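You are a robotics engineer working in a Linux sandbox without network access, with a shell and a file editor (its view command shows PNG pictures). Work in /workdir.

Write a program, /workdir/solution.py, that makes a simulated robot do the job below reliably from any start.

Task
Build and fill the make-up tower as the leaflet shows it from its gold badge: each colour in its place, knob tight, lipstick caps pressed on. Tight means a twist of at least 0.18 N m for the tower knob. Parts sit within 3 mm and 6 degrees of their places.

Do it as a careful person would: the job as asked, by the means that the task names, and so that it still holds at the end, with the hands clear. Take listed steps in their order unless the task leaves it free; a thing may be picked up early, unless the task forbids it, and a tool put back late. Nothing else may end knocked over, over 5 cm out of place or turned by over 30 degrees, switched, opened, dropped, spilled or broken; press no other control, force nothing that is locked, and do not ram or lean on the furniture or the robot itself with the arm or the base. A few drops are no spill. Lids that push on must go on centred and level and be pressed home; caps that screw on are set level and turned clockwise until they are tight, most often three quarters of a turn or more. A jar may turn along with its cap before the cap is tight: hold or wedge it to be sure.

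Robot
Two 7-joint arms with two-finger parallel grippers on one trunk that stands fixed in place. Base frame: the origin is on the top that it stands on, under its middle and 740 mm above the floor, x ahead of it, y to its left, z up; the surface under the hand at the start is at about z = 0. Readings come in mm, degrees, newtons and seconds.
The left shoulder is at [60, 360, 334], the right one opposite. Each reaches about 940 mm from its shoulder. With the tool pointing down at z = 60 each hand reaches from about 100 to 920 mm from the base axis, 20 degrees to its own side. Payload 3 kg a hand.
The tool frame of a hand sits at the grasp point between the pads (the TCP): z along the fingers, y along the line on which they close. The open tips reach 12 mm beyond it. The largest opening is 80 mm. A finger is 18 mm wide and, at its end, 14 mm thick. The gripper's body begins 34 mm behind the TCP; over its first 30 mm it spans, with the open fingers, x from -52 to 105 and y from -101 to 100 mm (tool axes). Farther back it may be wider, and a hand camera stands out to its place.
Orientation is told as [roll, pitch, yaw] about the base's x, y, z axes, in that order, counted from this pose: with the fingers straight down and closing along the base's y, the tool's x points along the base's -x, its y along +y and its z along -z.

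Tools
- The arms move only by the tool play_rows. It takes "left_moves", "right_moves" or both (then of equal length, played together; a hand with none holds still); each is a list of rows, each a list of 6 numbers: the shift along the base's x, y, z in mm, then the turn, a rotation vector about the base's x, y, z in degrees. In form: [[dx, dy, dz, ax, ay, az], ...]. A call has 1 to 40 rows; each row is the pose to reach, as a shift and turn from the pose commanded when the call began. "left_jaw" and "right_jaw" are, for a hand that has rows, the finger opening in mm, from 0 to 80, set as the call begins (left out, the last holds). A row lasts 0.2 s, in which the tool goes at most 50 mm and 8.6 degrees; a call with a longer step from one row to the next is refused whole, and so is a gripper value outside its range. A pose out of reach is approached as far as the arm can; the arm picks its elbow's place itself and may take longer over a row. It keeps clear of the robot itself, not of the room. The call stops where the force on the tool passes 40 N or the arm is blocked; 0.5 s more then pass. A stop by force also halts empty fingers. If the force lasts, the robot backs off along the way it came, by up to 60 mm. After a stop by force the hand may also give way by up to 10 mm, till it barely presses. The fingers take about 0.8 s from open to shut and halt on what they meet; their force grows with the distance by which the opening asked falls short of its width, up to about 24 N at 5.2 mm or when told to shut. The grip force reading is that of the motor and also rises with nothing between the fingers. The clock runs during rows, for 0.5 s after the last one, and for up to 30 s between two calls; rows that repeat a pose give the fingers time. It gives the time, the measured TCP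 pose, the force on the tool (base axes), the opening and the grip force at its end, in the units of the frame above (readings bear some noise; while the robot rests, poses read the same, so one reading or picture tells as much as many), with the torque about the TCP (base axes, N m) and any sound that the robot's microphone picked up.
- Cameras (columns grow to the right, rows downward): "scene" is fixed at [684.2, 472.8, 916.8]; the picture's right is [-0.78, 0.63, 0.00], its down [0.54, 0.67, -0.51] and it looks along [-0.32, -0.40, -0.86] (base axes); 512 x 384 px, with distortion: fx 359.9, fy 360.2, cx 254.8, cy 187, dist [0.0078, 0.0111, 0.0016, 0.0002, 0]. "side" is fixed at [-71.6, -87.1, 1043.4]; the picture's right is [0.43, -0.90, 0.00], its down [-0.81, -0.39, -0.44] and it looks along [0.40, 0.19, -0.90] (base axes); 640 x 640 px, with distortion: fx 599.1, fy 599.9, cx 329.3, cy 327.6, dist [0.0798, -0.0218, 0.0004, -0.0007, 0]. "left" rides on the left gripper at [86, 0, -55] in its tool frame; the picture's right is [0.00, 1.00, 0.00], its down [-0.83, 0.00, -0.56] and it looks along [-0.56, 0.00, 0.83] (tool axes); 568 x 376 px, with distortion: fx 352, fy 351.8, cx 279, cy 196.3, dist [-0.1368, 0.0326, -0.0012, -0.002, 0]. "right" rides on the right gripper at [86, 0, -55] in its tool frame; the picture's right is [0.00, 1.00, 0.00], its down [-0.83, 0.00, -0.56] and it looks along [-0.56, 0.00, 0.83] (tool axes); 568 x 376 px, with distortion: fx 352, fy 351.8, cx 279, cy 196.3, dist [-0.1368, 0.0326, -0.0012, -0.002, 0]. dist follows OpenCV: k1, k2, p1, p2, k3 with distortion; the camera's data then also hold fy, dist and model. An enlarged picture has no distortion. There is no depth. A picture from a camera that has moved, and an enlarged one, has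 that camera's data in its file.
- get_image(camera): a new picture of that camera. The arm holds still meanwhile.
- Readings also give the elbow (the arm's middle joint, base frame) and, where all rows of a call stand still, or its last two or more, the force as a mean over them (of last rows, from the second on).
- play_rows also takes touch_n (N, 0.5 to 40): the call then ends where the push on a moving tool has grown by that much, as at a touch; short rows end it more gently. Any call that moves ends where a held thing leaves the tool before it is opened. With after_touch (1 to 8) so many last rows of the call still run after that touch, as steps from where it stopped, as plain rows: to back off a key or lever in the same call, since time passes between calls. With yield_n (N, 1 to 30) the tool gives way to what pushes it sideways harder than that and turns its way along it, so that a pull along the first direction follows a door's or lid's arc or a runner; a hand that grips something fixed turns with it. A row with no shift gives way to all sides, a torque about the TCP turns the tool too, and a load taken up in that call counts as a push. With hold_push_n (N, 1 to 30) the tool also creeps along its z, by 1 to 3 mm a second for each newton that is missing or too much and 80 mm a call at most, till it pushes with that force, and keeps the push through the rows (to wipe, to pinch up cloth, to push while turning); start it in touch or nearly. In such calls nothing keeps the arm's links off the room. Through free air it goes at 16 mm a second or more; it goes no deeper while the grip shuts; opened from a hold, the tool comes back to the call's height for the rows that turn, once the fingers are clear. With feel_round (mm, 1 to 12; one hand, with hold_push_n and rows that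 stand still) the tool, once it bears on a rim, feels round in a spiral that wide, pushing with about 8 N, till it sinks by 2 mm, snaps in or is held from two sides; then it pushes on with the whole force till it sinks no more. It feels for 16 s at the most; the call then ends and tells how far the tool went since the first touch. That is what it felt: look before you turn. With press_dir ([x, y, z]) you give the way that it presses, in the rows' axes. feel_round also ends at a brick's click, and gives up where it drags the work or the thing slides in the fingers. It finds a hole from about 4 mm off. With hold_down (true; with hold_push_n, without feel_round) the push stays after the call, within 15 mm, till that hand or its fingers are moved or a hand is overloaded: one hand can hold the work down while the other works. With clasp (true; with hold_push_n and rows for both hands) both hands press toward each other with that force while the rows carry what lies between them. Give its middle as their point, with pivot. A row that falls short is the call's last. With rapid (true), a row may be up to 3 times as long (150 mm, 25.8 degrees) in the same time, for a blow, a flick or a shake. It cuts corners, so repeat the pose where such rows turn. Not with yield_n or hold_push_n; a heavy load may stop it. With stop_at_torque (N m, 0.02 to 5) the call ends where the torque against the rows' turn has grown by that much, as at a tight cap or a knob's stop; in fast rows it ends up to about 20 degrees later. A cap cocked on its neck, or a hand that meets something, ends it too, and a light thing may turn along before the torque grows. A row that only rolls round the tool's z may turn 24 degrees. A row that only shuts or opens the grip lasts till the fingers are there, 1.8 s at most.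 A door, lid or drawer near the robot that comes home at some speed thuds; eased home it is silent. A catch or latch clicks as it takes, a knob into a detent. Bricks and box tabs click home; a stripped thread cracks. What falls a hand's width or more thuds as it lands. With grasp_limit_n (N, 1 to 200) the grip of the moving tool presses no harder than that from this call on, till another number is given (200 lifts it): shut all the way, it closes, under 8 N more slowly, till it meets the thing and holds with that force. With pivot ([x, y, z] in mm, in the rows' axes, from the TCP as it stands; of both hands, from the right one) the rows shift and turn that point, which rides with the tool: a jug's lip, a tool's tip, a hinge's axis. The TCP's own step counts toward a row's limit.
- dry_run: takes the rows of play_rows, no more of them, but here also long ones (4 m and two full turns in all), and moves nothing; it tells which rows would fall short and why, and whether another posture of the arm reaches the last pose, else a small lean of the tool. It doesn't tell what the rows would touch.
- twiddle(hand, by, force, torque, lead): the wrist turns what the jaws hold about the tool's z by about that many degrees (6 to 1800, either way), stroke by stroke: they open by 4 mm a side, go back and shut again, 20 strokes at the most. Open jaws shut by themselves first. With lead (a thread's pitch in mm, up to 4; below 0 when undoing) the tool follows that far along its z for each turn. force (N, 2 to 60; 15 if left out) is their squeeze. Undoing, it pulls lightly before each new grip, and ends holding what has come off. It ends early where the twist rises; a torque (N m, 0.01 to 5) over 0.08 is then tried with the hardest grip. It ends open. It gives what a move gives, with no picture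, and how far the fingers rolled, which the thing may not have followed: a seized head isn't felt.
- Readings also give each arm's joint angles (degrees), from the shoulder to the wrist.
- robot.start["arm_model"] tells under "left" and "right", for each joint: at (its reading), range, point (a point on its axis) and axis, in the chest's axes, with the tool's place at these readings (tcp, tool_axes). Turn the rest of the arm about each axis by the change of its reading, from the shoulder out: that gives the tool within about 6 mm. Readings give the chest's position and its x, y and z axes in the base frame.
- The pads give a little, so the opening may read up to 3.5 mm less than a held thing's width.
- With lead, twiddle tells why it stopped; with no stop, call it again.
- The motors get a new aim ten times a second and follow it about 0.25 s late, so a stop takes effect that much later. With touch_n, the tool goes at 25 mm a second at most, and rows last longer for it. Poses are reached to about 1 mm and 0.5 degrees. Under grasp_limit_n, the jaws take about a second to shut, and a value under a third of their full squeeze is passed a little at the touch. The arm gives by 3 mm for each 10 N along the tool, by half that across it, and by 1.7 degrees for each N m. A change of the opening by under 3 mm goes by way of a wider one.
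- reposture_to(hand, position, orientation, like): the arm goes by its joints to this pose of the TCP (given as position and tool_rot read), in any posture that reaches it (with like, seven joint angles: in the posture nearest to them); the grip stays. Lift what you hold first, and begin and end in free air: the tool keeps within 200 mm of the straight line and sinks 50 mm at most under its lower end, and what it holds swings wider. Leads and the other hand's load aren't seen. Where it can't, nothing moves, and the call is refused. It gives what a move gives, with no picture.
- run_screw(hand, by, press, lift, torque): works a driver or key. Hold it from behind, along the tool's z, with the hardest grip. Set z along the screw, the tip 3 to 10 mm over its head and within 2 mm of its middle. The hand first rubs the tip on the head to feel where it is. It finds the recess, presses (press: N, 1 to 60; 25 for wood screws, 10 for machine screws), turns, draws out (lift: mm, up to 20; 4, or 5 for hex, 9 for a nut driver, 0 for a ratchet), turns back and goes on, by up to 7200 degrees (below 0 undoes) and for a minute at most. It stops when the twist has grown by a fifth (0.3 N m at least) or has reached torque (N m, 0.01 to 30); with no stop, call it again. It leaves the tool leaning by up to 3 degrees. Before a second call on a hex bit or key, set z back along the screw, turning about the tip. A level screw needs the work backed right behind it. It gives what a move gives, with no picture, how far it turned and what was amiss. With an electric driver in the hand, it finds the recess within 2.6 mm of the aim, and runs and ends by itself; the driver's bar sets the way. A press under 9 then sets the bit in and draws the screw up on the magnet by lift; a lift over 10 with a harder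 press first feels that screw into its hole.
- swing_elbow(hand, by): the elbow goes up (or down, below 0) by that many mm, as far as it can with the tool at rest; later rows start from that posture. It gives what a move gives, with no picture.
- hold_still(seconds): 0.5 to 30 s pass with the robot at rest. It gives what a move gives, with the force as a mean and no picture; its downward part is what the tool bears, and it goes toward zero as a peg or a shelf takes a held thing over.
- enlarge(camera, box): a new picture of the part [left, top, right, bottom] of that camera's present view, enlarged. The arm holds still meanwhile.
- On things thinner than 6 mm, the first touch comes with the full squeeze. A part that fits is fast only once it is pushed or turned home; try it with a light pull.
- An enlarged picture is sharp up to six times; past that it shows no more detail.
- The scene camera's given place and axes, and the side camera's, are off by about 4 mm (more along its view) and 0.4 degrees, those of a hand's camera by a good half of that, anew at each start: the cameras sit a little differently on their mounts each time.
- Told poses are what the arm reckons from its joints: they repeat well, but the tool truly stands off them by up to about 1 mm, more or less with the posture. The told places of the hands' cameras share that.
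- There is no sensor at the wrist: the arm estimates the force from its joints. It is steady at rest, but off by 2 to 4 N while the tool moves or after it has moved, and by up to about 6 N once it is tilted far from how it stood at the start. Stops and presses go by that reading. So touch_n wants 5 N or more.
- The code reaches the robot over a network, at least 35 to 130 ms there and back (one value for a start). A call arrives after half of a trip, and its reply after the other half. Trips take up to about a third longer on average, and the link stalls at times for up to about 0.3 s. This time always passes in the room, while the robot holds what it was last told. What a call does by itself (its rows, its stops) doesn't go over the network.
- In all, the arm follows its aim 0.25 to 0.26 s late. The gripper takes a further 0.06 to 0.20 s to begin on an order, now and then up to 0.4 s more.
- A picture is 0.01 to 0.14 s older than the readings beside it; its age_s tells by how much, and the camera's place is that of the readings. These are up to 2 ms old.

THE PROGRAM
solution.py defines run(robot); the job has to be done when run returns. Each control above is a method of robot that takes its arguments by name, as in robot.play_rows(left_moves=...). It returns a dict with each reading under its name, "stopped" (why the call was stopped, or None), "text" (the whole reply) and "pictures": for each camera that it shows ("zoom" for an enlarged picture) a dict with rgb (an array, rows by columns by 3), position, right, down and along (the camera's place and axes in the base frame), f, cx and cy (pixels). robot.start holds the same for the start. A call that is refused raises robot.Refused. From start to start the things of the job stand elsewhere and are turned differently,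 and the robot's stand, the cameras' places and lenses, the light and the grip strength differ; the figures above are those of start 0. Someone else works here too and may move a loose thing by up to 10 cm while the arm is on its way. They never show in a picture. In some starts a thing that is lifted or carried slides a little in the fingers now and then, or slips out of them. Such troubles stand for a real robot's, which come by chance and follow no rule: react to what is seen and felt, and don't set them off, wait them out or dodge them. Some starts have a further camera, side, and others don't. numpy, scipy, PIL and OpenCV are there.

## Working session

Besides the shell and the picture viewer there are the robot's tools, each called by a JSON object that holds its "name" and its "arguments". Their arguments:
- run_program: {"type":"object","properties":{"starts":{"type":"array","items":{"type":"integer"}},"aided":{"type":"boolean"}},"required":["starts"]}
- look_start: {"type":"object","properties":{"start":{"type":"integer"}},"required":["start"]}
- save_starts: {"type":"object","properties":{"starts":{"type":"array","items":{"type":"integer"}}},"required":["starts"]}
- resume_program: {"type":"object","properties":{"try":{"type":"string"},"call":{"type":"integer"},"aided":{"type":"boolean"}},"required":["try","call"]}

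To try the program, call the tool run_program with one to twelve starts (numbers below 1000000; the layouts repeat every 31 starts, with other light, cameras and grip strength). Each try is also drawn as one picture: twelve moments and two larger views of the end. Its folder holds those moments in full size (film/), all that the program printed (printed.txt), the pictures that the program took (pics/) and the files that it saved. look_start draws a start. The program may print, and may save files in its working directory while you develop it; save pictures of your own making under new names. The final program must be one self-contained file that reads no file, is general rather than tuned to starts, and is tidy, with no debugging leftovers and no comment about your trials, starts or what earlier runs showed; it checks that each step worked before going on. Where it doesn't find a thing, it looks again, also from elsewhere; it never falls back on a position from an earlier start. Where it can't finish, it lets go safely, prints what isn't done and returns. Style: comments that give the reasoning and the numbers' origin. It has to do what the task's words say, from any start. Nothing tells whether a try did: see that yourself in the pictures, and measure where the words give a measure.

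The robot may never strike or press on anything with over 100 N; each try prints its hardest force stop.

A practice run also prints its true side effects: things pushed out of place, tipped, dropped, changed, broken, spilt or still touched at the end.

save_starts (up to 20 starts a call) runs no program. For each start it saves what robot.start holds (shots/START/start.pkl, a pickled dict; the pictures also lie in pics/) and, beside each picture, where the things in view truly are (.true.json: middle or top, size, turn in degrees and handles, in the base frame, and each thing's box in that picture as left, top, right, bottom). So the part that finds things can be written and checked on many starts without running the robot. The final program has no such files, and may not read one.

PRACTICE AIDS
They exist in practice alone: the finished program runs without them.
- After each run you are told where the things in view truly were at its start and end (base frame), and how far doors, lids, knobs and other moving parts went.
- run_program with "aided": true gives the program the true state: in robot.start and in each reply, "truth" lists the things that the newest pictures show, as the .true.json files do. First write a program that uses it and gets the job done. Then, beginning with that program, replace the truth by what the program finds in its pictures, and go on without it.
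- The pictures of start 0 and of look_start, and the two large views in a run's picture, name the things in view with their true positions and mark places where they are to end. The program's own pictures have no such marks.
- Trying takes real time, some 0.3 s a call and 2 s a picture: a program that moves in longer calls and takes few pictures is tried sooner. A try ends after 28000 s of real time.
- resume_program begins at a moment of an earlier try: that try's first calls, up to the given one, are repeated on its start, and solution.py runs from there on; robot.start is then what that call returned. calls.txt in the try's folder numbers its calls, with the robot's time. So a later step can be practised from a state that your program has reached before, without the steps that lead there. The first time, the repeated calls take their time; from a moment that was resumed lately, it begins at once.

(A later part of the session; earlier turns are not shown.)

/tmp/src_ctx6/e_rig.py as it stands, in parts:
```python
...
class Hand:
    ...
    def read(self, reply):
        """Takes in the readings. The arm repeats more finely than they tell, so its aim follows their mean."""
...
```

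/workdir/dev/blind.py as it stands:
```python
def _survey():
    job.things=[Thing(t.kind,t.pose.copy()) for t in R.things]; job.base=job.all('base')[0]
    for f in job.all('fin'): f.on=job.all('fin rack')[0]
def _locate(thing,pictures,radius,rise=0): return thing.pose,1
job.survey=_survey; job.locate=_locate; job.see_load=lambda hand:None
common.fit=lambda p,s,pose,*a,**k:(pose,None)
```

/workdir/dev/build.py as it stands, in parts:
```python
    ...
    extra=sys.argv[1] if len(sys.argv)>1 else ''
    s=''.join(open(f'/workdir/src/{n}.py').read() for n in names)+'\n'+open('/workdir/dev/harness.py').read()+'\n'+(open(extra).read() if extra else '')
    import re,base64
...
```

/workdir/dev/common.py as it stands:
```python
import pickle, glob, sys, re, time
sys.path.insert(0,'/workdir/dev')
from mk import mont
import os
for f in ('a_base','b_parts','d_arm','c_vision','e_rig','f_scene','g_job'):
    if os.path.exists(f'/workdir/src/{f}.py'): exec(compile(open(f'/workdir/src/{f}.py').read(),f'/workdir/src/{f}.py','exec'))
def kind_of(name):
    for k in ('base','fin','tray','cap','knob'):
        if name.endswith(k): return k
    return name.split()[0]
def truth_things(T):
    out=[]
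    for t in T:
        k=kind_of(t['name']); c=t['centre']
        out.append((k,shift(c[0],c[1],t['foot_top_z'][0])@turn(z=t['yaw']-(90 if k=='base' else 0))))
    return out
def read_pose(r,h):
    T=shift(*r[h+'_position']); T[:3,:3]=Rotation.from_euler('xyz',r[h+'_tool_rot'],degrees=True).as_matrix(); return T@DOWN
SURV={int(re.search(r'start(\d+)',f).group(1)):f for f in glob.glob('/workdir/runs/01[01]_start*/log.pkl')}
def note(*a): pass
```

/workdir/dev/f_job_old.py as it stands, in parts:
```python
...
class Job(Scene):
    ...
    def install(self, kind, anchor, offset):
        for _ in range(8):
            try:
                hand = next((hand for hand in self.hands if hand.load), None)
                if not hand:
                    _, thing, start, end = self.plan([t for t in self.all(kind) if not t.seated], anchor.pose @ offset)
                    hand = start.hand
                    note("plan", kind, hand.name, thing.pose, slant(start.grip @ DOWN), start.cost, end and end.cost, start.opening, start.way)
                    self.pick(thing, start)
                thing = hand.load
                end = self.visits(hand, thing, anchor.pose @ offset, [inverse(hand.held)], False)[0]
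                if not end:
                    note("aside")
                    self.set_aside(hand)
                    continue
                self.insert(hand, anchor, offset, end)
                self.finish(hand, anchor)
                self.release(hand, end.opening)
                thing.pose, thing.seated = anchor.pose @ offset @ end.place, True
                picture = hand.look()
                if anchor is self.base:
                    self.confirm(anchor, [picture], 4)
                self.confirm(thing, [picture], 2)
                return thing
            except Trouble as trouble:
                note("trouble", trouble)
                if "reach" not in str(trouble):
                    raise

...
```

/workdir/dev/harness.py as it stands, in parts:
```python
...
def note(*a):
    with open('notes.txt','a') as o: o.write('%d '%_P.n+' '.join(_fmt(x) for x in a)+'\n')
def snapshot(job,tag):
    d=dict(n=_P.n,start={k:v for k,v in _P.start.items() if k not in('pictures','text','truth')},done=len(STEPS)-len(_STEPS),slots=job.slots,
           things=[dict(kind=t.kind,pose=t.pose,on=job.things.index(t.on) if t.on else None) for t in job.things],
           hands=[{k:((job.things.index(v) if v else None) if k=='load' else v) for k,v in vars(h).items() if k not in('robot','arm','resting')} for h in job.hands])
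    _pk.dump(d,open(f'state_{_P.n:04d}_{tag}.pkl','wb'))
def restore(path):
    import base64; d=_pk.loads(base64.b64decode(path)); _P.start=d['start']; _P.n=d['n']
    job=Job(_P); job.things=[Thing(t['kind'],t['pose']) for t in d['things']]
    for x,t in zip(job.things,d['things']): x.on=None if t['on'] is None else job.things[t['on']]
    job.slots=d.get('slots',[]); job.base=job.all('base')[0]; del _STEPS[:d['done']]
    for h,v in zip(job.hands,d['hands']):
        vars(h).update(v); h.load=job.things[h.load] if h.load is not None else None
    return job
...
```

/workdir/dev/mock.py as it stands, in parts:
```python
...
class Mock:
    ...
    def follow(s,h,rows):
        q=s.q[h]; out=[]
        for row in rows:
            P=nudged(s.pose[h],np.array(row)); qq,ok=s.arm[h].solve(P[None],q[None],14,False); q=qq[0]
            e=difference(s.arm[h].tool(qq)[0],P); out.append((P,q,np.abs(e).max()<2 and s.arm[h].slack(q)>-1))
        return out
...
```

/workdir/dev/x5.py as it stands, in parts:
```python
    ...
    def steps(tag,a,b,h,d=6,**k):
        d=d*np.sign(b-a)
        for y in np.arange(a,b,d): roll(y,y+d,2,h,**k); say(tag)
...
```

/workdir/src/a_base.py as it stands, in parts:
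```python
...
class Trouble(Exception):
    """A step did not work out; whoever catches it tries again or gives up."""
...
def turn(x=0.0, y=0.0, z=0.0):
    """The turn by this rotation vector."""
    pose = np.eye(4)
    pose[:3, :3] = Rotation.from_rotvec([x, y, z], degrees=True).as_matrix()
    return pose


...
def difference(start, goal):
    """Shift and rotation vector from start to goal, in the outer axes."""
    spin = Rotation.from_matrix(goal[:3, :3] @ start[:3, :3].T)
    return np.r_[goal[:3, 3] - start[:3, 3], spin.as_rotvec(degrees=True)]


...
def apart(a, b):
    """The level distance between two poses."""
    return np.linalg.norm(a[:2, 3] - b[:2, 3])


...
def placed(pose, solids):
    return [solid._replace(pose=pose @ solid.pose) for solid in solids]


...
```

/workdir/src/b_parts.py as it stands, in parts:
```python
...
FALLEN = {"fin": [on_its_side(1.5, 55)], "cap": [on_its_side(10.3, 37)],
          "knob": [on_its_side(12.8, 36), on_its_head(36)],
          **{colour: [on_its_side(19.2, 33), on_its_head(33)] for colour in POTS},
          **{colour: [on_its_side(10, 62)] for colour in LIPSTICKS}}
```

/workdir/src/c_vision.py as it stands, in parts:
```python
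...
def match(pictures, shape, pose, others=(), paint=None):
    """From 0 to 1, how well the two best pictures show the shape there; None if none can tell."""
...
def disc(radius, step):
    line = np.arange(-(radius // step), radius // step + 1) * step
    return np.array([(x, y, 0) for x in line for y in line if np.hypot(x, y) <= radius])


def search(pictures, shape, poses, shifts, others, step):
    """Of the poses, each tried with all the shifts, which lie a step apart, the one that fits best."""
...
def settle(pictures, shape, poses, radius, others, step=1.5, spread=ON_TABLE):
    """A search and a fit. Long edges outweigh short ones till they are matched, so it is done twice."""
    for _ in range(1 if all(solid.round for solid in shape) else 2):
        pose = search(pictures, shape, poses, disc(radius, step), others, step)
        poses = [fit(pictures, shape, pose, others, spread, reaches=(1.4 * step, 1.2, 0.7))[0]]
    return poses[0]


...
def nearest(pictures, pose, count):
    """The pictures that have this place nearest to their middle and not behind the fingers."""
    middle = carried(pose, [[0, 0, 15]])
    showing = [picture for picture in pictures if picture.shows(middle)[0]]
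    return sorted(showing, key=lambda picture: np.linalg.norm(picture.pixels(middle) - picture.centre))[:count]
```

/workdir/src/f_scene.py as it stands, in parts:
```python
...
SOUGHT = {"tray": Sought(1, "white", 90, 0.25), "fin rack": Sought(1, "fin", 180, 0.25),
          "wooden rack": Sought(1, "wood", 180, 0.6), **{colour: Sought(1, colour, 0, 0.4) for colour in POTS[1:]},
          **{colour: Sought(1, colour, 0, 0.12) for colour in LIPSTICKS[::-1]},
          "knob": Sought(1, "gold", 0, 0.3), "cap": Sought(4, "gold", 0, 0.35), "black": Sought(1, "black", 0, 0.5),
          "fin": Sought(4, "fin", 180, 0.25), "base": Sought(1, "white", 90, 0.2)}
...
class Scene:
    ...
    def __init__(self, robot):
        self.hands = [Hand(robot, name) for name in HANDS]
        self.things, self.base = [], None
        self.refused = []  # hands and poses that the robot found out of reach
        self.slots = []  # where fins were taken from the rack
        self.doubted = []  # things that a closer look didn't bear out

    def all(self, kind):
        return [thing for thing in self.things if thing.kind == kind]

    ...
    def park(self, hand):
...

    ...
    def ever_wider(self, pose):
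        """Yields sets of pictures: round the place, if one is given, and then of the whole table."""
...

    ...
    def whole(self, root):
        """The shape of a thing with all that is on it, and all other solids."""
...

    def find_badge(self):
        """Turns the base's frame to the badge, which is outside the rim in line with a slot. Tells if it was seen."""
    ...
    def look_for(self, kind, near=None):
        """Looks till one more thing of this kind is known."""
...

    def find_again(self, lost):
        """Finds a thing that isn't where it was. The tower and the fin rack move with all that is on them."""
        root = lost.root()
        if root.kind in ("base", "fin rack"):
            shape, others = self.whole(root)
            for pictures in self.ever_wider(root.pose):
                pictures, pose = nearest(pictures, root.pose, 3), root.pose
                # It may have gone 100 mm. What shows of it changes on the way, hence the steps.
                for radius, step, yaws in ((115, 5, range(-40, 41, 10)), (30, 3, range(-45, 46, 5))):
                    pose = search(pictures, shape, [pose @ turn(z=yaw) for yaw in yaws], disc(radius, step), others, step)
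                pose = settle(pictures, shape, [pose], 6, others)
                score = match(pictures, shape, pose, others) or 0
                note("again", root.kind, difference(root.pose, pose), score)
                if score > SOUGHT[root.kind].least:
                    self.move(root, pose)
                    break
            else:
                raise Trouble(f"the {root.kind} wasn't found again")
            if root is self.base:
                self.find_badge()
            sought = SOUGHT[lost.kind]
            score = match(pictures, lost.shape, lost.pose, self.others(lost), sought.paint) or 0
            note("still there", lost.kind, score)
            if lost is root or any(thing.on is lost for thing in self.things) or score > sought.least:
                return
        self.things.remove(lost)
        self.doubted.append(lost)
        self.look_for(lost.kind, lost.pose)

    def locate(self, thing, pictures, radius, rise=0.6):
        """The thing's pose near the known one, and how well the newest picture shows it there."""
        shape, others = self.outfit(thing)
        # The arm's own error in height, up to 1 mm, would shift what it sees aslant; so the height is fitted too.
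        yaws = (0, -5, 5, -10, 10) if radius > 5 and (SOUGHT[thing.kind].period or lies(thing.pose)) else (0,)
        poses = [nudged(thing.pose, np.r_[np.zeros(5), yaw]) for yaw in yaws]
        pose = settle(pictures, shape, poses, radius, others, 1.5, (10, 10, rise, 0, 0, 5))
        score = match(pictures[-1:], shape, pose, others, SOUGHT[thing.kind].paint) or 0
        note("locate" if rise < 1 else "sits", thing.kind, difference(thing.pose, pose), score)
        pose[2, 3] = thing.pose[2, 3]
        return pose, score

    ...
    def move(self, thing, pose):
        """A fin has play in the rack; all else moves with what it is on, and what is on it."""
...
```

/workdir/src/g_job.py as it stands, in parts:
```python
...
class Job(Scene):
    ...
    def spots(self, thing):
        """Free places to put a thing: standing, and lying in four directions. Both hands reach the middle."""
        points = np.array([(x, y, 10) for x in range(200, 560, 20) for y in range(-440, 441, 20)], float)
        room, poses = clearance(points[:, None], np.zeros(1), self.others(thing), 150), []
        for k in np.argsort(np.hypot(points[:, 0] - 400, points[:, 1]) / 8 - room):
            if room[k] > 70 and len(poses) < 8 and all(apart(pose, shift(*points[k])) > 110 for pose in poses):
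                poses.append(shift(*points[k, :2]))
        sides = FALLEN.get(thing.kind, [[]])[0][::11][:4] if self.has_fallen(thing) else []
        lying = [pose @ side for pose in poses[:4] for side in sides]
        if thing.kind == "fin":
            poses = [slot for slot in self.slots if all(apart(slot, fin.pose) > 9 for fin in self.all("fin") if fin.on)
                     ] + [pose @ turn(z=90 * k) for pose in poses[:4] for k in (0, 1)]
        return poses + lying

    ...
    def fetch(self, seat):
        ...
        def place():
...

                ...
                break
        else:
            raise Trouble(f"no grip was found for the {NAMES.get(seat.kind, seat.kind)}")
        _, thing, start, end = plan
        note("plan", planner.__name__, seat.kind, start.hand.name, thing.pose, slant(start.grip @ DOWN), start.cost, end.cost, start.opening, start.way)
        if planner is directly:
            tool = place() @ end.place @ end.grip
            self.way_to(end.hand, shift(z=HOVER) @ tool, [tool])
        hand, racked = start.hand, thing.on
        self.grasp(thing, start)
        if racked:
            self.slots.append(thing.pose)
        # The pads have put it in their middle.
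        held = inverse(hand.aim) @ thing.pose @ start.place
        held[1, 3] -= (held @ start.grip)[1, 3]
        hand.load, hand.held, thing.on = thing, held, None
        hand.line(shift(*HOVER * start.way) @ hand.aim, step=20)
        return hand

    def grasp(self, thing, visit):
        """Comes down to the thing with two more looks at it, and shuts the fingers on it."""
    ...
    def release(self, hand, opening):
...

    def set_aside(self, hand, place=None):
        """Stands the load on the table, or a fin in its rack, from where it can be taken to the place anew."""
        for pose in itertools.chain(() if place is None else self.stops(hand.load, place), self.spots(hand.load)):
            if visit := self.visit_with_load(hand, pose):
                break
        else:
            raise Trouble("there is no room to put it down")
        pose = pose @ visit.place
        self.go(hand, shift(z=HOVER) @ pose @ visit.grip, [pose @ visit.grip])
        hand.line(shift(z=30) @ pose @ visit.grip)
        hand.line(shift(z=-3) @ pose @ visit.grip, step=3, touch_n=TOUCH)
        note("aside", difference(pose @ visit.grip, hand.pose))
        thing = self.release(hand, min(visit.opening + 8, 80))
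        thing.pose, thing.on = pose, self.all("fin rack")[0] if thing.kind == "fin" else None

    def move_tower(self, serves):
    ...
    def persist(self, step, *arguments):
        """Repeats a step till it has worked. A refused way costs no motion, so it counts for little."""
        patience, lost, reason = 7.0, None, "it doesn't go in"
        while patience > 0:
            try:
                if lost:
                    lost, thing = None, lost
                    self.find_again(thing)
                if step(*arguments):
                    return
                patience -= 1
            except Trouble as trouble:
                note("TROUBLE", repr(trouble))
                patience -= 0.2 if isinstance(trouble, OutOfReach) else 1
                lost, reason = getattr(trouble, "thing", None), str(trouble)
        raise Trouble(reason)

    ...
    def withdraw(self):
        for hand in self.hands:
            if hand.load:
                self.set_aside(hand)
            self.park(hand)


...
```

```bash
cd /workdir; cat dev/mock.py dev/mklay.py; ls shots runs
```

```text
"""Kinematic stand-in for the robot: python3 dev/mock.py '[0,1]' [blind] [events]"""
import sys,os,json,glob,pickle,time
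sys.path.insert(0,'/workdir/dev')
from common import *
PAINTS['paper']=(2,2,2)
class Mock:
    Refused=RuntimeError
    def __init__(s,n,events=None):
        s.start=pickle.load(open(f'/workdir/shots/{n}/start.pkl','rb')); st=s.start; s.rng=rng=np.random.default_rng(n)
        T=[]
        for f in sorted(glob.glob(f'/workdir/shots/{n}/pics/*.true.json')):
            T+=[(k,p) for k,p in truth_things(json.load(open(f))['things']) if k in SHAPES and all(apart(p,q)>5 for _,q in T)]
        s.things=[Thing(k,p) for k,p in T]; fins=[p for k,p in T if k=='fin']
        r=fins[0].copy(); r[:3,3]=np.mean([p[:3,3] for p in fins],0)*[1,1,0]; s.things.append(Thing('fin rack',r))
        s.things.append(Thing('leaflet',shift(640,0,0)))
        L=pickle.load(open('/workdir/dev/layouts.pkl','rb'))
        if n in L: s.things=[Thing(k,p) for k,p in L[n]]
        s.arm={h:Arm(st['arm_model'][h],shift(*st['chest position'])) for h in HANDS}
        s.fixed=POST+[x for h in HANDS for x in s.arm[h].foot]
        for k in [k for k,v in SOUGHT.items() for _ in range(v.count-sum(t.kind==k for t in s.things))]:
            while True:
                p=shift(rng.uniform(120,520),rng.uniform(-450,100) if k not in POTS else rng.uniform(100,450),0)@turn(z=rng.uniform(0,180)*(k=='wooden rack'))
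                pts=carried(p,[[x,0,10] for x in ((-90,-45,0,45,90) if k=='wooden rack' else (0,))])
                if clearance(pts,np.zeros(len(pts)),s.solids(),90)>50: s.things.append(Thing(k,p)); break
        s.pose={h:read_pose(st,h) for h in HANDS}; s.q={h:np.array(st[h+'_joint angles']) for h in HANDS}
        s.w={h:80. for h in HANDS}; s.load={h:None for h in HANDS}; s.n=0; s.t=0; s.rays=None; s.events=events or {}; s.lifts=0; s.screwed=0; s.sunk=0; s.warn=[]
        s.base=next(t for t in s.things if t.kind=='base')
    def solids(s,*skip): return s.fixed+[x for t in s.things if t not in skip for x in t.solids()]
    def reply(s,stopped=None):
        r=dict(stopped=stopped,text='',time=s.t,heard=None)
        for h in HANDS:
            r[h+'_position']=s.pose[h][:3,3].tolist(); r[h+'_tool_rot']=Rotation.from_matrix((s.pose[h]@DOWN)[:3,:3]).as_euler('xyz',degrees=True).tolist()
            r[h+'_joint angles']=s.q[h].tolist(); r[h+'_width']=s.w[h]; r[h+'_force']=[0,0,0]; r[h+'_ft_torque']=[0,0,.35*bool(s.load[h] and s.load[h][0].kind=='knob' and s.screwed>2200)]; r[h+'_finger_force']=20
        return r
    def follow(s,h,rows):
        q=s.q[h]; out=[]
        for row in rows:
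            P=nudged(s.pose[h],np.array(row)); qq,ok=s.arm[h].solve(P[None],q[None],14,False); q=qq[0]
            e=difference(s.arm[h].tool(qq)[0],P); out.append((P,q,np.abs(e).max()<2 and s.arm[h].slack(q)>-1))
        return out
    def dry_run(s,**k):
        s.n+=1; h=next(iter(k))[:-6]; F=s.follow(h,k[h+'_moves']); bad=[o for o in F if not o[2]]
        if bad: s.warn.append(f'{s.n} dry {h} {np.round(bad[0][0][:3,3])} {np.round(bad[0][1])}')
        return dict(text='would fall short' if bad else 'ok',stopped=None)
    def support(s,t):
        if t.kind=='base': return 0
        if apart(t.pose,s.base.pose)>80 or slant(t.pose)>20: return 4*(t.kind=='fin' and any(apart(t.pose,r.pose)<60 for r in s.things if r.kind=='fin rack'))
        return dict(fin=14,tray=70,knob=80,cap=110).get(t.kind,14 if t.kind in POTS else 76)
    def lowest(s,t): return min(edges(x,np.array([0,0,1e3]),4)[:,0,2].min() for x in t.solids())
    def play_rows(s,**k):
        s.n+=1; stopped=None
        for h in HANDS:
            if h+'_moves' not in k: continue
            rows=np.array(k[h+'_moves']); assert len(rows)<=40
            P=[s.pose[h]]+[nudged(s.pose[h],r) for r in rows]; d=np.array([difference(a,b) for a,b in zip(P,P[1:])])
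            assert np.linalg.norm(d[:,:3],axis=1).max()<=50,d
            assert all(np.linalg.norm(x[3:])<=8.6 or (np.linalg.norm(x[3:])<=24 and np.linalg.norm(np.cross(x[3:],p[:3,2]))<.5) for x,p in zip(d,P)),d
            if h+'_jaw' in k: s.jaw(h,k[h+'_jaw'])
            for P,q,ok in s.follow(h,rows):
                if not ok: s.warn.append(f'{s.n} {h} short {np.round(P[:3,3])} {np.round(q)}'); break
                up=P[2,3]-s.pose[h][2,3]; roll=difference(s.pose[h],P)[5]; s.pose[h],s.q[h]=P,q; s.t+=.2
                t=s.load[h] and s.load[h][0]
                if t and t.kind=='knob' and apart(t.pose,s.base.pose)<3 and t.pose[2,3]<82 and s.load[h][2] and P[2,3]<112:
                    s.screwed-=roll
                    if s.screwed>2200 and 'stop_at_torque' in k: stopped='torque'
                    if stopped: break
                    continue
                if not t and s.w[h]<1 and up<0 and 'touch_n' in k:
                    tips=carried(P,[(x,y,12) for x in(-9,0,9) for y in (-10,0,10)]); tips[:,2]+=30
                    gap=min(cast(p,np.array([[0,0,-1.]]),s.solids())[2][0]-30 for p in tips)
                    if gap<0: s.pose[h]=shift(z=-gap)@P; stopped='touch'; break
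                    continue
                if t:
                    if t.kind=='base':
                        for x in s.things:
                            if x is not t and apart(x.pose,t.pose)<80: x.pose=P@s.load[h][1]@inverse(t.pose)@x.pose
                    t.pose=P@s.load[h][1]; low=s.lowest(t)-s.support(t)
                    if low<0 and up<0 and ('touch_n' in k or 'hold_push_n' in k):
                        s.pose[h]=shift(z=-low)@P; t.pose=s.pose[h]@s.load[h][1]; stopped='touch' if 'touch_n' in k else None
                    if t.pose[2,3]>60 and s.lifts in s.events and up>0: stopped=s.event(h,s.events.pop(s.lifts))
                b=hand_balls(s.w[h]); near=[x for x in s.things if x is t or distance(P[:3,3],x.solids()[0]._replace(bore=0))<8 or x.kind=='tray' and apart(x.pose,P)<50 and P[2,3]-x.pose[2,3]<45]
                g=clearance(carried(P,b[:,:3]),b[:,3],[TABLE]+s.solids(*near))
                if g<-.3: s.warn.append(f'{s.n} {h} hit {g:.1f} {np.round(P[:3,3])}')
                if stopped: break
            if s.screwed>2200 and s.load[h] and s.load[h][0].kind=='knob' and abs(rows[-1][5])>3:
                s.sunk+=.3; r=s.reply(stopped); r[h+'_position'][2]-=s.sunk; return r
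        s.t+=.5; return s.reply(stopped)
    def event(s,h,e):
        t=s.load[h][0]
        if e=='slide': s.load[h]=(t,shift(z=-8)@t.pose if 0 else inverse(s.pose[h])@shift(z=-8)@t.pose,0); return None
        s.load[h]=None; s.w[h]=0
        while True:
            p=shift(*(t.pose[:2,3]+s.rng.normal(0,50,2)))@turn(z=s.rng.uniform(0,360))
            if clearance(carried(p,[[0,0,10]]),np.zeros(1),s.solids(t),90)>(60 if t.kind in('tray','fin') else 45): break
        t.pose=p@RESTS[t.kind][e]; return 'the held thing left the tool'
    def jaw(s,h,w):
        P=s.pose[h]
        if s.load[h] and w>s.w[h]:
            t=s.load[h][0]; t.pose=shift(z=s.support(t)-s.lowest(t))@t.pose; s.load[h]=None
        if s.load[h]: return
        if w<s.w[h]:
            ys=np.arange(-s.w[h]/2,s.w[h]/2,.1); pts=carried(P,np.c_[0*ys,ys,0*ys+PAD])
            for t in s.things:
                inside=ys[np.min([distance(pts,x) for x in t.solids()],0)<0]
                if len(inside) and (t.kind in HANDLING or t.kind=='base') and np.ptp(inside)>w:
                    t.pose=P@shift(y=-(inside[0]+inside[-1])/2)@inverse(P)@t.pose; s.load[h]=(t,inverse(P)@t.pose,t.pose[2,3]>60); s.sunk=0; s.w[h]=np.ptp(inside)-.6; s.lifts+=1; return
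        s.w[h]=w
    def reposture_to(s,hand,position,orientation,like):
        s.n+=1; s.t+=3; s.pose[hand]=tool_pose(position,0); s.q[hand]=np.array(like); s.warn.append(f'{s.n} repost'); return s.reply()
    def hold_still(s,**k):
        s.n+=1; s.t+=.5; return s.reply()
    def get_image(s,camera):
        s.n+=1; d=dict(s.start['pictures'][camera]); M=shift(86,0,-55); M[:3,:3]=np.column_stack([[0,1,0],[-.8273,0,-.5618],[-.5618,0,.8273]]); P=s.pose[camera]; C=P@M
        d.update(position=C[:3,3],right=C[:3,0],down=C[:3,1],along=C[:3,2])
        if BLIND: d['rgb']=np.full((8,8,3),100,np.uint8); return dict(pictures={camera:d})
        if s.rays is None:
            g=np.stack(np.meshgrid(np.arange(568.),np.arange(376.)),-1).reshape(-1,1,2)
            u=cv2.undistortPoints(g,np.array([[d['f'],0,d['cx']],[0,d['fy'],d['cy']],[0,0,1]]),d['dist'])[:,0]; s.rays=unit(np.c_[u,np.ones(len(u))])
        w=s.w[camera]/2; S=s.solids()+placed(P,[box((-9,9),(k*w,k*(w+14)),(-34,12)) for k in(-1,1)])
        S+=placed(s.base.pose,[b for a in range(-9,10,3) for b in placed(turn(z=a),[box((86,87.4),(-2.5,2.5),(3,22),'gold')])])
        S=[x._replace(paint='paper') if x.half.max()==215 else x for x in S if np.linalg.norm(x.pose[:3,3]-C[:3,3])<900]
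        which,nor,_=cast(C[:3,3],s.rays@C[:3,:3].T,S)
        col=np.nan_to_num(np.array([PAINTS[x.paint] for x in S]+[(1,1,1)]),nan=.3); col[[x.paint=='black' for x in S]+[False]]=.25
        im=col[which]*(.55+.45*nor[:,2:].clip(0)+.08*nor[:,:1])*110
        d['rgb']=np.clip(cv2.GaussianBlur(im.reshape(376,568,3),(0,0),.6)+s.rng.normal(0,1.5,(376,568,3)),0,255).astype(np.uint8)
        return dict(pictures={camera:d})
def _fmt(v):
    if isinstance(v,np.ndarray) and v.shape==(4,4): return '<%.1f %.1f %.1f|%.1f%s>'%(*v[:3,3],heading(v),' s%.1f'%slant(v) if slant(v)>.05 else '')
    if isinstance(v,(np.ndarray,list,tuple)): return '['+' '.join(_fmt(x) for x in v)+']'
    if isinstance(v,(float,np.floating)): return ('%.2f' if abs(v)<3 else '%.1f')%v
    return str(v)
if __name__=='__main__':
    BLIND='blind' in sys.argv; events=eval(sys.argv[-1]) if '{' in sys.argv[-1] else {}
    import common
    for n in eval(sys.argv[1]):
        R=Mock(n,dict(events)); t0=time.time(); log=open(f'/tmp/mock{n}.txt','w',buffering=1)
        common.note=lambda *a: log.write('%d '%R.n+' '.join(_fmt(x) for x in a)+'\n')
        job=Job(R); Hand.calibrate=lambda s,p:None
        if BLIND:
            exec(open('/workdir/dev/blind.py').read())
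        try: job.build(list(STEPS)); job.withdraw(); res='ok'
        except Exception:
            import traceback; res=traceback.format_exc()[-700:]
        print(n,res,'calls',R.n,'sim',round(R.t),'cpu',round(time.time()-t0),R.warn[:3],flush=True)
import sys; sys.path.insert(0,'/workdir/dev')
from rep import *
f='/workdir/dev/layouts.pkl'; L=pickle.load(open(f,'rb')) if os.path.exists(f) else {}
for d in sorted(glob.glob('/workdir/runs/0[2-9]*_start*')):
    n=int(d.split('start')[1])%31; S=sorted(glob.glob(d+'/state_*.pkl'))
    if S and n not in L:
        s=pickle.load(open(S[0],'rb'))
        if s['n']<60 and len(s['things'])>=22: L[n]=[(t['kind'],t['pose']) for t in s['things']]
for n,f2 in SURV.items():
    if n in L: continue
    class Rb: start=pickle.load(open(f'/workdir/shots/{n}/start.pkl','rb'))
    job=Job(Rb); P=[]
    for e in pickle.load(open(f2,'rb')):
        h=job.hands[HANDS.index(e['hand'])]; h.pose=camera_pose(e['pic'])@inverse(CAMERA)
        class R2: get_image=staticmethod(lambda **k: dict(pictures={h.name:e['pic']}))
        h.robot=R2; P.append(h.look())
    O=Overview(P); lf=O.leaflet()
    if lf is None: print(n,'no leaflet'); lf=shift(640,0,0)
    job.things=[Thing('leaflet',lf)]
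    b=O.find(SHAPES["base"][:2],"white",[np.eye(4)],job.others(),3); job.base=Thing('base',b[0][1]); job.things.append(job.base); job.find_missing(P)
    T=[x for g in glob.glob(f'/workdir/shots/{n}/pics/*.true.json') for x in truth_things(__import__('json').load(open(g))['things'])]
    job.base.pose=next(p for k,p in T if k=='base'); L[n]=[(t.kind,t.pose) for t in job.things]; print(n,len(L[n]),flush=True)
pickle.dump(L,open(f,'wb')); print(sorted(L))
runs:
003_start0
004_start1
005_start1
006_start32
007_start1
008_start1
009_start1
010_start3
010_start7
011_start12
011_start14
011_start15
011_start17
011_start19
011_start2
011_start22
011_start23
011_start25
011_start9
012_start1
013_start1
013_start2
013_start4
014_start1
014_start2
014_start4
015_start2
016_start2
017_start2
018_start2
019_start1
019_start4
020_start1
020_start4
020_start5
020_start8
021_start0
021_start1
021_start12
021_start4
021_start5
021_start8
022_start1
023_start1
024_start1
025_start0
025_start1
025_start4
025_start5
026_start12
026_start8
027_start8

shots:
0
1
10
11
12
13
14
15
16
17
18
19
2
20
21
22
23
24
25
26
27
28
29
3
30
4
5
6
7
8
9
```

```bash
cd /workdir; cp -r src /tmp/src_ctx7; python3 - <<'E'
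import re
def sub(f,a,b):
    s=open(f).read(); assert a in s,(f,a); open(f,'w').write(s.replace(a,b,1))
f='src/f_scene.py'; g='src/g_job.py'
sub(f,'''        self.slots = []  # where fins were taken from the rack
''','')
sub(f,'''        self.things, self.base = [], None
''','''        self.things, self.base, self.setbacks = [], None, (Trouble, robot.Refused)
''')
s=open(f).read(); i=s.index('    def find_again'); j=s.index('    def locate')
s=s[:i]+'''    def follow(self, root, pictures):
        """Finds the tower or the fin rack, with all that is on it, up to 100 mm from its place. Tells if it did."""
        (shape, others), pose = self.whole(root), root.pose
        # What shows of it changes on the way, hence the steps.
        for radius, step, yaws in ((115, 5, range(-40, 41, 10)), (30, 3, range(-45, 46, 5))):
            pose = search(pictures, shape, [pose @ turn(z=yaw) for yaw in yaws], disc(radius, step), others, step)
        pose = settle(pictures, shape, [pose], 6, others)
        if root is not self.base:  # the dark rack shows little; its fins are the proof
            shape, others = shape[1:], others + placed(pose, shape[:1])
        score = match(pictures, shape, pose, others) or 0
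        note("again", root.kind, difference(root.pose, pose), score)
        if score > SOUGHT[root.kind].least:
            self.move(root, pose)
        return score > SOUGHT[root.kind].least

    def find_again(self, lost):
        """Finds a thing that isn't where it was, by itself or with what it is on."""
        root = lost.root()
        if root is self.base or root is not lost:
            for pictures in self.ever_wider(root.pose):
                if self.follow(root, pictures := nearest(pictures, root.pose, 3)) or root is not self.base:
                    break
            else:
                raise Trouble("the tower wasn't found again")
            if root is self.base:
                self.find_badge()
            sought = SOUGHT[lost.kind]
            score = match(pictures, lost.shape, lost.pose, self.others(lost), sought.paint) or 0
            note("still there", lost.kind, score)
            if lost is root or any(thing.on is lost for thing in self.things) or score > sought.least:
                return
        self.things.remove(lost)
        self.doubted.append(lost)
        self.look_for(lost.kind, lost.pose)

'''+s[j:]
open(f,'w').write(s)
sub(g,'''            poses = [slot for slot in self.slots if all(apart(slot, fin.pose) > 9 for fin in self.all("fin") if fin.on)
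                     ] + [pose @ turn(z=90 * k) for pose in poses[:4] for k in (0, 1)]
''','''            poses = [pose @ turn(z=90 * k) for pose in poses[:4] for k in (0, 1)]
''')
sub(g,'''        hand, racked = start.hand, thing.on
        self.grasp(thing, start)
        if racked:
            self.slots.append(thing.pose)
''','''        hand = start.hand
        self.grasp(thing, start)
''')
sub(g,'''Stands the load on the table, or a fin in its rack, from where''','''Puts the load on the table, at a spot from where''')
sub(g,'''        thing = self.release(hand, min(visit.opening + 8, 80))
        thing.pose, thing.on = pose, self.all("fin rack")[0] if thing.kind == "fin" else None
''','''        self.release(hand, min(visit.opening + 8, 80)).pose = pose
''')
sub(g,'''            except Trouble as trouble:
                note("TROUBLE"''','''            except self.setbacks as trouble:
                note("TROUBLE"''')
sub(g,'patience, lost, reason = 7.0,','patience, lost, reason = 9.0,')
sub(g,'''            if hand.load:
                self.set_aside(hand)
            self.park(hand)
''','''            with suppress(*self.setbacks):
                if hand.load:
                    self.set_aside(hand)
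            with suppress(*self.setbacks):
                self.park(hand)
''')
sub(g,'''    except Trouble as trouble:
        print(f"Stopped''','''    except job.setbacks as trouble:
        print(f"Stopped''')
h='dev/harness.py'
sub(h,',slots=job.slots,',',')
sub(h,"job.slots=d.get('slots',[]); ",'')
sub('dev/mock.py',"t.pose=p@RESTS[t.kind][e]","t.pose=p@([[np.eye(4)]]+FALLEN.get(t.kind,[]))[e][0]")
E
cat dev/blind.py; cat dev/common.py | head -30; python3 dev/build.py; (OMP_NUM_THREADS=1 python3 dev/mock.py '[0,1,2,3,4,5,6,7,8,9,10,11,12,13,14,15]' blind > /tmp/m_a.txt 2>&1 &  OMP_NUM_THREADS=1 python3 dev/mock.py '[16,17,18,19,20,21,22,23,24,25,26,27,28,29,30]' blind > /tmp/m_b.txt 2>&1; wait); cat /tmp/m_a.txt /tmp/m_b.txt | cut -c1-260
```

```text
def _survey():
    job.things=[Thing(t.kind,t.pose.copy()) for t in R.things]; job.base=job.all('base')[0]
    for f in job.all('fin'): f.on=job.all('fin rack')[0]
def _locate(thing,pictures,radius,rise=0): return thing.pose,1
job.survey=_survey; job.locate=_locate; job.see_load=lambda hand:None
common.fit=lambda p,s,pose,*a,**k:(pose,None)
import pickle, glob, sys, re, time
sys.path.insert(0,'/workdir/dev')
from mk import mont
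import os
for f in ('a_base','b_parts','d_arm','c_vision','e_rig','f_scene','g_job'):
    if os.path.exists(f'/workdir/src/{f}.py'): exec(compile(open(f'/workdir/src/{f}.py').read(),f'/workdir/src/{f}.py','exec'))
def kind_of(name):
    for k in ('base','fin','tray','cap','knob'):
        if name.endswith(k): return k
    return name.split()[0]
def truth_things(T):
    out=[]
    for t in T:
        k=kind_of(t['name']); c=t['centre']
        out.append((k,shift(c[0],c[1],t['foot_top_z'][0])@turn(z=t['yaw']-(90 if k=='base' else 0))))
    return out
def read_pose(r,h):
    T=shift(*r[h+'_position']); T[:3,:3]=Rotation.from_euler('xyz',r[h+'_tool_rot'],degrees=True).as_matrix(); return T@DOWN
SURV={int(re.search(r'start(\d+)',f).group(1)):f for f in glob.glob('/workdir/runs/01[01]_start*/log.pkl')}
def note(*a): pass
0 Traceback (most recent call last):
  File "/workdir/dev/mock.py", line 141, in <module>
    try: job.build(list(STEPS)); job.withdraw(); res='ok'
         ~~~~~~~~~^^^^^^^^^^^^^
  File "/workdir/src/g_job.py", line 453, in build
    self.persist(self.install, steps[0])
    ~~~~~~~~~~~~^^^^^^^^^^^^^^^^^^^^^^^^
  File "/workdir/src/g_job.py", line 446, in persist
    raise Trouble(reason)
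common.Trouble: the base isn't where it was
 calls 289 sim 373 cpu 19 []
1 Traceback (most recent call last):
  File "/workdir/dev/mock.py", line 141, in <module>
    try: job.build(list(STEPS)); job.withdraw(); res='ok'
         ~~~~~~~~~^^^^^^^^^^^^^
  File "/workdir/src/g_job.py", line 453, in build
    self.persist(self.install, steps[0])
    ~~~~~~~~~~~~^^^^^^^^^^^^^^^^^^^^^^^^
  File "/workdir/src/g_job.py", line 446, in persist
    raise Trouble(reason)
common.Trouble: the base isn't where it was
 calls 277 sim 343 cpu 25 []
2 Traceback (most recent call last):
  File "/workdir/dev/mock.py", line 141, in <module>
    try: job.build(list(STEPS)); job.withdraw(); res='ok'
         ~~~~~~~~~^^^^^^^^^^^^^
  File "/workdir/src/g_job.py", line 453, in build
    self.persist(self.install, steps[0])
    ~~~~~~~~~~~~^^^^^^^^^^^^^^^^^^^^^^^^
  File "/workdir/src/g_job.py", line 446, in persist
    raise Trouble(reason)
common.Trouble: the base isn't where it was
 calls 285 sim 393 cpu 21 []
3 Traceback (most recent call last):
  File "/workdir/dev/mock.py", line 141, in <module>
    try: job.build(list(STEPS)); job.withdraw(); res='ok'
         ~~~~~~~~~^^^^^^^^^^^^^
  File "/workdir/src/g_job.py", line 453, in build
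    self.persist(self.install, steps[0])
    ~~~~~~~~~~~~^^^^^^^^^^^^^^^^^^^^^^^^
  File "/workdir/src/g_job.py", line 446, in persist
    raise Trouble(reason)
common.Trouble: the base isn't where it was
 calls 289 sim 369 cpu 19 []
4 Traceback (most recent call last):
  File "/workdir/dev/mock.py", line 141, in <module>
    try: job.build(list(STEPS)); job.withdraw(); res='ok'
         ~~~~~~~~~^^^^^^^^^^^^^
  File "/workdir/src/g_job.py", line 453, in build
    self.persist(self.install, steps[0])
    ~~~~~~~~~~~~^^^^^^^^^^^^^^^^^^^^^^^^
  File "/workdir/src/g_job.py", line 446, in persist
    raise Trouble(reason)
common.Trouble: the base isn't where it was
 calls 277 sim 346 cpu 20 []
5 Traceback (most recent call last):
  File "/workdir/dev/mock.py", line 141, in <module>
    try: job.build(list(STEPS)); job.withdraw(); res='ok'
         ~~~~~~~~~^^^^^^^^^^^^^
  File "/workdir/src/g_job.py", line 453, in build
    self.persist(self.install, steps[0])
    ~~~~~~~~~~~~^^^^^^^^^^^^^^^^^^^^^^^^
  File "/workdir/src/g_job.py", line 446, in persist
    raise Trouble(reason)
common.Trouble: the base isn't where it was
 calls 277 sim 344 cpu 19 []
6 Traceback (most recent call last):
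  File "/workdir/dev/mock.py", line 141, in <module>
    try: job.build(list(STEPS)); job.withdraw(); res='ok'
         ~~~~~~~~~^^^^^^^^^^^^^
  File "/workdir/src/g_job.py", line 453, in build
    self.persist(self.install, steps[0])
    ~~~~~~~~~~~~^^^^^^^^^^^^^^^^^^^^^^^^
  File "/workdir/src/g_job.py", line 446, in persist
    raise Trouble(reason)
common.Trouble: the base isn't where it was
 calls 293 sim 403 cpu 19 []
7 Traceback (most recent call last):
  File "/workdir/dev/mock.py", line 141, in <module>
    try: job.build(list(STEPS)); job.withdraw(); res='ok'
         ~~~~~~~~~^^^^^^^^^^^^^
  File "/workdir/src/g_job.py", line 453, in build
    self.persist(self.install, steps[0])
    ~~~~~~~~~~~~^^^^^^^^^^^^^^^^^^^^^^^^
  File "/workdir/src/g_job.py", line 446, in persist
    raise Trouble(reason)
common.Trouble: the base isn't where it was
 calls 301 sim 435 cpu 21 []
8 Traceback (most recent call last):
  File "/workdir/dev/mock.py", line 141, in <module>
    try: job.build(list(STEPS)); job.withdraw(); res='ok'
         ~~~~~~~~~^^^^^^^^^^^^^
  File "/workdir/src/g_job.py", line 453, in build
    self.persist(self.install, steps[0])
    ~~~~~~~~~~~~^^^^^^^^^^^^^^^^^^^^^^^^
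  File "/workdir/src/g_job.py", line 446, in persist
    raise Trouble(reason)
common.Trouble: the base isn't where it was
 calls 277 sim 345 cpu 18 []
9 Traceback (most recent call last):
  File "/workdir/dev/mock.py", line 141, in <module>
    try: job.build(list(STEPS)); job.withdraw(); res='ok'
         ~~~~~~~~~^^^^^^^^^^^^^
  File "/workdir/src/g_job.py", line 453, in build
    self.persist(self.install, steps[0])
    ~~~~~~~~~~~~^^^^^^^^^^^^^^^^^^^^^^^^
  File "/workdir/src/g_job.py", line 446, in persist
    raise Trouble(reason)
common.Trouble: the base isn't where it was
 calls 293 sim 416 cpu 21 []
10 Traceback (most recent call last):
  File "/workdir/dev/mock.py", line 141, in <module>
    try: job.build(list(STEPS)); job.withdraw(); res='ok'
         ~~~~~~~~~^^^^^^^^^^^^^
  File "/workdir/src/g_job.py", line 453, in build
    self.persist(self.install, steps[0])
    ~~~~~~~~~~~~^^^^^^^^^^^^^^^^^^^^^^^^
  File "/workdir/src/g_job.py", line 446, in persist
    raise Trouble(reason)
common.Trouble: the base isn't where it was
 calls 277 sim 343 cpu 18 []
11 Traceback (most recent call last):
  File "/workdir/dev/mock.py", line 141, in <module>
    try: job.build(list(STEPS)); job.withdraw(); res='ok'
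         ~~~~~~~~~^^^^^^^^^^^^^
  File "/workdir/src/g_job.py", line 453, in build
    self.persist(self.install, steps[0])
    ~~~~~~~~~~~~^^^^^^^^^^^^^^^^^^^^^^^^
  File "/workdir/src/g_job.py", line 446, in persist
    raise Trouble(reason)
common.Trouble: the base isn't where it was
 calls 277 sim 340 cpu 18 []
12 Traceback (most recent call last):
  File "/workdir/dev/mock.py", line 141, in <module>
    try: job.build(list(STEPS)); job.withdraw(); res='ok'
         ~~~~~~~~~^^^^^^^^^^^^^
  File "/workdir/src/g_job.py", line 453, in build
    self.persist(self.install, steps[0])
    ~~~~~~~~~~~~^^^^^^^^^^^^^^^^^^^^^^^^
  File "/workdir/src/g_job.py", line 446, in persist
    raise Trouble(reason)
common.Trouble: the base isn't where it was
 calls 297 sim 441 cpu 21 []
13 Traceback (most recent call last):
  File "/workdir/dev/mock.py", line 141, in <module>
    try: job.build(list(STEPS)); job.withdraw(); res='ok'
         ~~~~~~~~~^^^^^^^^^^^^^
  File "/workdir/src/g_job.py", line 453, in build
    self.persist(self.install, steps[0])
    ~~~~~~~~~~~~^^^^^^^^^^^^^^^^^^^^^^^^
  File "/workdir/src/g_job.py", line 446, in persist
    raise Trouble(reason)
common.Trouble: the base isn't where it was
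 calls 266 sim 293 cpu 28 ['2 dry right [ 142. -166.   63.] [119.  -0. -42. 172. -54.  35. -13.]']
14 Traceback (most recent call last):
  File "/workdir/dev/mock.py", line 141, in <module>
    try: job.build(list(STEPS)); job.withdraw(); res='ok'
         ~~~~~~~~~^^^^^^^^^^^^^
  File "/workdir/src/g_job.py", line 453, in build
    self.persist(self.install, steps[0])
    ~~~~~~~~~~~~^^^^^^^^^^^^^^^^^^^^^^^^
  File "/workdir/src/g_job.py", line 446, in persist
    raise Trouble(reason)
common.Trouble: the base isn't where it was
 calls 277 sim 346 cpu 19 []
15 Traceback (most recent call last):
  File "/workdir/dev/mock.py", line 141, in <module>
    try: job.build(list(STEPS)); job.withdraw(); res='ok'
         ~~~~~~~~~^^^^^^^^^^^^^
  File "/workdir/src/g_job.py", line 453, in build
    self.persist(self.install, steps[0])
    ~~~~~~~~~~~~^^^^^^^^^^^^^^^^^^^^^^^^
  File "/workdir/src/g_job.py", line 446, in persist
    raise Trouble(reason)
common.Trouble: the base isn't where it was
 calls 289 sim 377 cpu 19 []
16 Traceback (most recent call last):
  File "/workdir/dev/mock.py", line 141, in <module>
    try: job.build(list(STEPS)); job.withdraw(); res='ok'
         ~~~~~~~~~^^^^^^^^^^^^^
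  File "/workdir/src/g_job.py", line 453, in build
    self.persist(self.install, steps[0])
    ~~~~~~~~~~~~^^^^^^^^^^^^^^^^^^^^^^^^
  File "/workdir/src/g_job.py", line 446, in persist
    raise Trouble(reason)
common.Trouble: the base isn't where it was
 calls 277 sim 343 cpu 21 []
17 Traceback (most recent call last):
  File "/workdir/dev/mock.py", line 141, in <module>
    try: job.build(list(STEPS)); job.withdraw(); res='ok'
         ~~~~~~~~~^^^^^^^^^^^^^
  File "/workdir/src/g_job.py", line 453, in build
    self.persist(self.install, steps[0])
    ~~~~~~~~~~~~^^^^^^^^^^^^^^^^^^^^^^^^
  File "/workdir/src/g_job.py", line 446, in persist
    raise Trouble(reason)
common.Trouble: the base isn't where it was
 calls 285 sim 378 cpu 21 []
18 Traceback (most recent call last):
  File "/workdir/dev/mock.py", line 141, in <module>
    try: job.build(list(STEPS)); job.withdraw(); res='ok'
         ~~~~~~~~~^^^^^^^^^^^^^
  File "/workdir/src/g_job.py", line 453, in build
    self.persist(self.install, steps[0])
    ~~~~~~~~~~~~^^^^^^^^^^^^^^^^^^^^^^^^
  File "/workdir/src/g_job.py", line 446, in persist
    raise Trouble(reason)
common.Trouble: the base isn't where it was
 calls 277 sim 343 cpu 19 []
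19 Traceback (most recent call last):
  File "/workdir/dev/mock.py", line 141, in <module>
    try: job.build(list(STEPS)); job.withdraw(); res='ok'
         ~~~~~~~~~^^^^^^^^^^^^^
  File "/workdir/src/g_job.py", line 453, in build
    self.persist(self.install, steps[0])
    ~~~~~~~~~~~~^^^^^^^^^^^^^^^^^^^^^^^^
  File "/workdir/src/g_job.py", line 446, in persist
    raise Trouble(reason)
common.Trouble: the base isn't where it was
 calls 277 sim 348 cpu 19 []
20 Traceback (most recent call last):
  File "/workdir/dev/mock.py", line 141, in <module>
    try: job.build(list(STEPS)); job.withdraw(); res='ok'
         ~~~~~~~~~^^^^^^^^^^^^^
  File "/workdir/src/g_job.py", line 453, in build
    self.persist(self.install, steps[0])
    ~~~~~~~~~~~~^^^^^^^^^^^^^^^^^^^^^^^^
  File "/workdir/src/g_job.py", line 446, in persist
    raise Trouble(reason)
common.Trouble: the base isn't where it was
 calls 277 sim 348 cpu 19 []
21 Traceback (most recent call last):
  File "/workdir/dev/mock.py", line 141, in <module>
    try: job.build(list(STEPS)); job.withdraw(); res='ok'
         ~~~~~~~~~^^^^^^^^^^^^^
  File "/workdir/src/g_job.py", line 453, in build
    self.persist(self.install, steps[0])
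    ~~~~~~~~~~~~^^^^^^^^^^^^^^^^^^^^^^^^
  File "/workdir/src/g_job.py", line 446, in persist
    raise Trouble(reason)
common.Trouble: the base isn't where it was
 calls 293 sim 405 cpu 20 []
22 Traceback (most recent call last):
  File "/workdir/dev/mock.py", line 141, in <module>
    try: job.build(list(STEPS)); job.withdraw(); res='ok'
         ~~~~~~~~~^^^^^^^^^^^^^
  File "/workdir/src/g_job.py", line 453, in build
    self.persist(self.install, steps[0])
    ~~~~~~~~~~~~^^^^^^^^^^^^^^^^^^^^^^^^
  File "/workdir/src/g_job.py", line 446, in persist
    raise Trouble(reason)
common.Trouble: the base isn't where it was
 calls 277 sim 345 cpu 18 []
23 Traceback (most recent call last):
  File "/workdir/dev/mock.py", line 141, in <module>
    try: job.build(list(STEPS)); job.withdraw(); res='ok'
         ~~~~~~~~~^^^^^^^^^^^^^
  File "/workdir/src/g_job.py", line 453, in build
    self.persist(self.install, steps[0])
    ~~~~~~~~~~~~^^^^^^^^^^^^^^^^^^^^^^^^
  File "/workdir/src/g_job.py", line 446, in persist
    raise Trouble(reason)
common.Trouble: the base isn't where it was
 calls 285 sim 362 cpu 19 []
24 Traceback (most recent call last):
  File "/workdir/dev/mock.py", line 141, in <module>
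    try: job.build(list(STEPS)); job.withdraw(); res='ok'
         ~~~~~~~~~^^^^^^^^^^^^^
  File "/workdir/src/g_job.py", line 453, in build
    self.persist(self.install, steps[0])
    ~~~~~~~~~~~~^^^^^^^^^^^^^^^^^^^^^^^^
  File "/workdir/src/g_job.py", line 446, in persist
    raise Trouble(reason)
common.Trouble: the base isn't where it was
 calls 285 sim 398 cpu 20 []
25 Traceback (most recent call last):
  File "/workdir/dev/mock.py", line 141, in <module>
    try: job.build(list(STEPS)); job.withdraw(); res='ok'
         ~~~~~~~~~^^^^^^^^^^^^^
  File "/workdir/src/g_job.py", line 453, in build
    self.persist(self.install, steps[0])
    ~~~~~~~~~~~~^^^^^^^^^^^^^^^^^^^^^^^^
  File "/workdir/src/g_job.py", line 446, in persist
    raise Trouble(reason)
common.Trouble: the base isn't where it was
 calls 285 sim 398 cpu 20 []
26 Traceback (most recent call last):
  File "/workdir/dev/mock.py", line 141, in <module>
    try: job.build(list(STEPS)); job.withdraw(); res='ok'
         ~~~~~~~~~^^^^^^^^^^^^^
  File "/workdir/src/g_job.py", line 453, in build
    self.persist(self.install, steps[0])
    ~~~~~~~~~~~~^^^^^^^^^^^^^^^^^^^^^^^^
  File "/workdir/src/g_job.py", line 446, in persist
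    raise Trouble(reason)
common.Trouble: the base isn't where it was
 calls 277 sim 344 cpu 19 []
27 Traceback (most recent call last):
  File "/workdir/dev/mock.py", line 141, in <module>
    try: job.build(list(STEPS)); job.withdraw(); res='ok'
         ~~~~~~~~~^^^^^^^^^^^^^
  File "/workdir/src/g_job.py", line 453, in build
    self.persist(self.install, steps[0])
    ~~~~~~~~~~~~^^^^^^^^^^^^^^^^^^^^^^^^
  File "/workdir/src/g_job.py", line 446, in persist
    raise Trouble(reason)
common.Trouble: the base isn't where it was
 calls 277 sim 347 cpu 19 []
28 Traceback (most recent call last):
  File "/workdir/dev/mock.py", line 141, in <module>
    try: job.build(list(STEPS)); job.withdraw(); res='ok'
         ~~~~~~~~~^^^^^^^^^^^^^
  File "/workdir/src/g_job.py", line 453, in build
    self.persist(self.install, steps[0])
    ~~~~~~~~~~~~^^^^^^^^^^^^^^^^^^^^^^^^
  File "/workdir/src/g_job.py", line 446, in persist
    raise Trouble(reason)
common.Trouble: the base isn't where it was
 calls 301 sim 445 cpu 20 []
29 Traceback (most recent call last):
  File "/workdir/dev/mock.py", line 141, in <module>
    try: job.build(list(STEPS)); job.withdraw(); res='ok'
         ~~~~~~~~~^^^^^^^^^^^^^
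  File "/workdir/src/g_job.py", line 453, in build
    self.persist(self.install, steps[0])
    ~~~~~~~~~~~~^^^^^^^^^^^^^^^^^^^^^^^^
  File "/workdir/src/g_job.py", line 446, in persist
    raise Trouble(reason)
common.Trouble: the base isn't where it was
 calls 277 sim 342 cpu 19 []
30 Traceback (most recent call last):
  File "/workdir/dev/mock.py", line 141, in <module>
    try: job.build(list(STEPS)); job.withdraw(); res='ok'
         ~~~~~~~~~^^^^^^^^^^^^^
  File "/workdir/src/g_job.py", line 453, in build
    self.persist(self.install, steps[0])
    ~~~~~~~~~~~~^^^^^^^^^^^^^^^^^^^^^^^^
  File "/workdir/src/g_job.py", line 446, in persist
    raise Trouble(reason)
common.Trouble: the base isn't where it was
 calls 277 sim 344 cpu 19 []
```

```bash
cd /workdir; cat >> dev/blind.py <<'E'
job.confirm=lambda *a:None
E
sed -i "s/res=traceback.format_exc()\[-700:\]/res=' '.join(traceback.format_exc().splitlines()[-4::3])[-170:]/" dev/mock.py
cat > dev/mockall.sh <<'E'
cd /workdir; export OMP_NUM_THREADS=1
python3 dev/mock.py '[0,1,2,3,4,5,6,7,8,9,10,11,12,13,14]' blind > /tmp/m_a.txt 2>&1 &
python3 dev/mock.py '[15,16,17,18,19,20,21,22,23,24,25,26,27,28,29,30]' blind > /tmp/m_b.txt 2>&1; wait
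cat /tmp/m_a.txt /tmp/m_b.txt | sed 's/ calls [0-9]* sim/ sim/' | cut -c1-230
E
timeout 575 bash dev/mockall.sh
```

```text
(no output)
```

```bash
cat /tmp/m_a.txt /tmp/m_b.txt | sed 's/ calls [0-9]* sim/ sim/' | cut -c1-230
```

```text
0 ok sim 610 cpu 60 ['40 dry right [233. 169. 148.] [  59.   17.   18.  142.   28.   -9. -210.]']
1 ok sim 571 cpu 44 []
2 ok sim 628 cpu 46 []
3 ok sim 608 cpu 53 []
4 ok sim 567 cpu 34 []
5 ok sim 559 cpu 34 []
6 ok sim 606 cpu 39 []
15 ok sim 625 cpu 55 []
16 ok sim 563 cpu 41 []
17 ok sim 612 cpu 45 []
18 ok sim 548 cpu 31 []
19     ~~~~~~~~~~~~^^^^^^^^^^^^^^^^^^^^^^^^ common.Trouble: no grip was found for the fin sim 74 cpu 389 ['58 dry left [193. 291.  46.] [-25.  22.  69. 172. -70.  63.  12.]']
```

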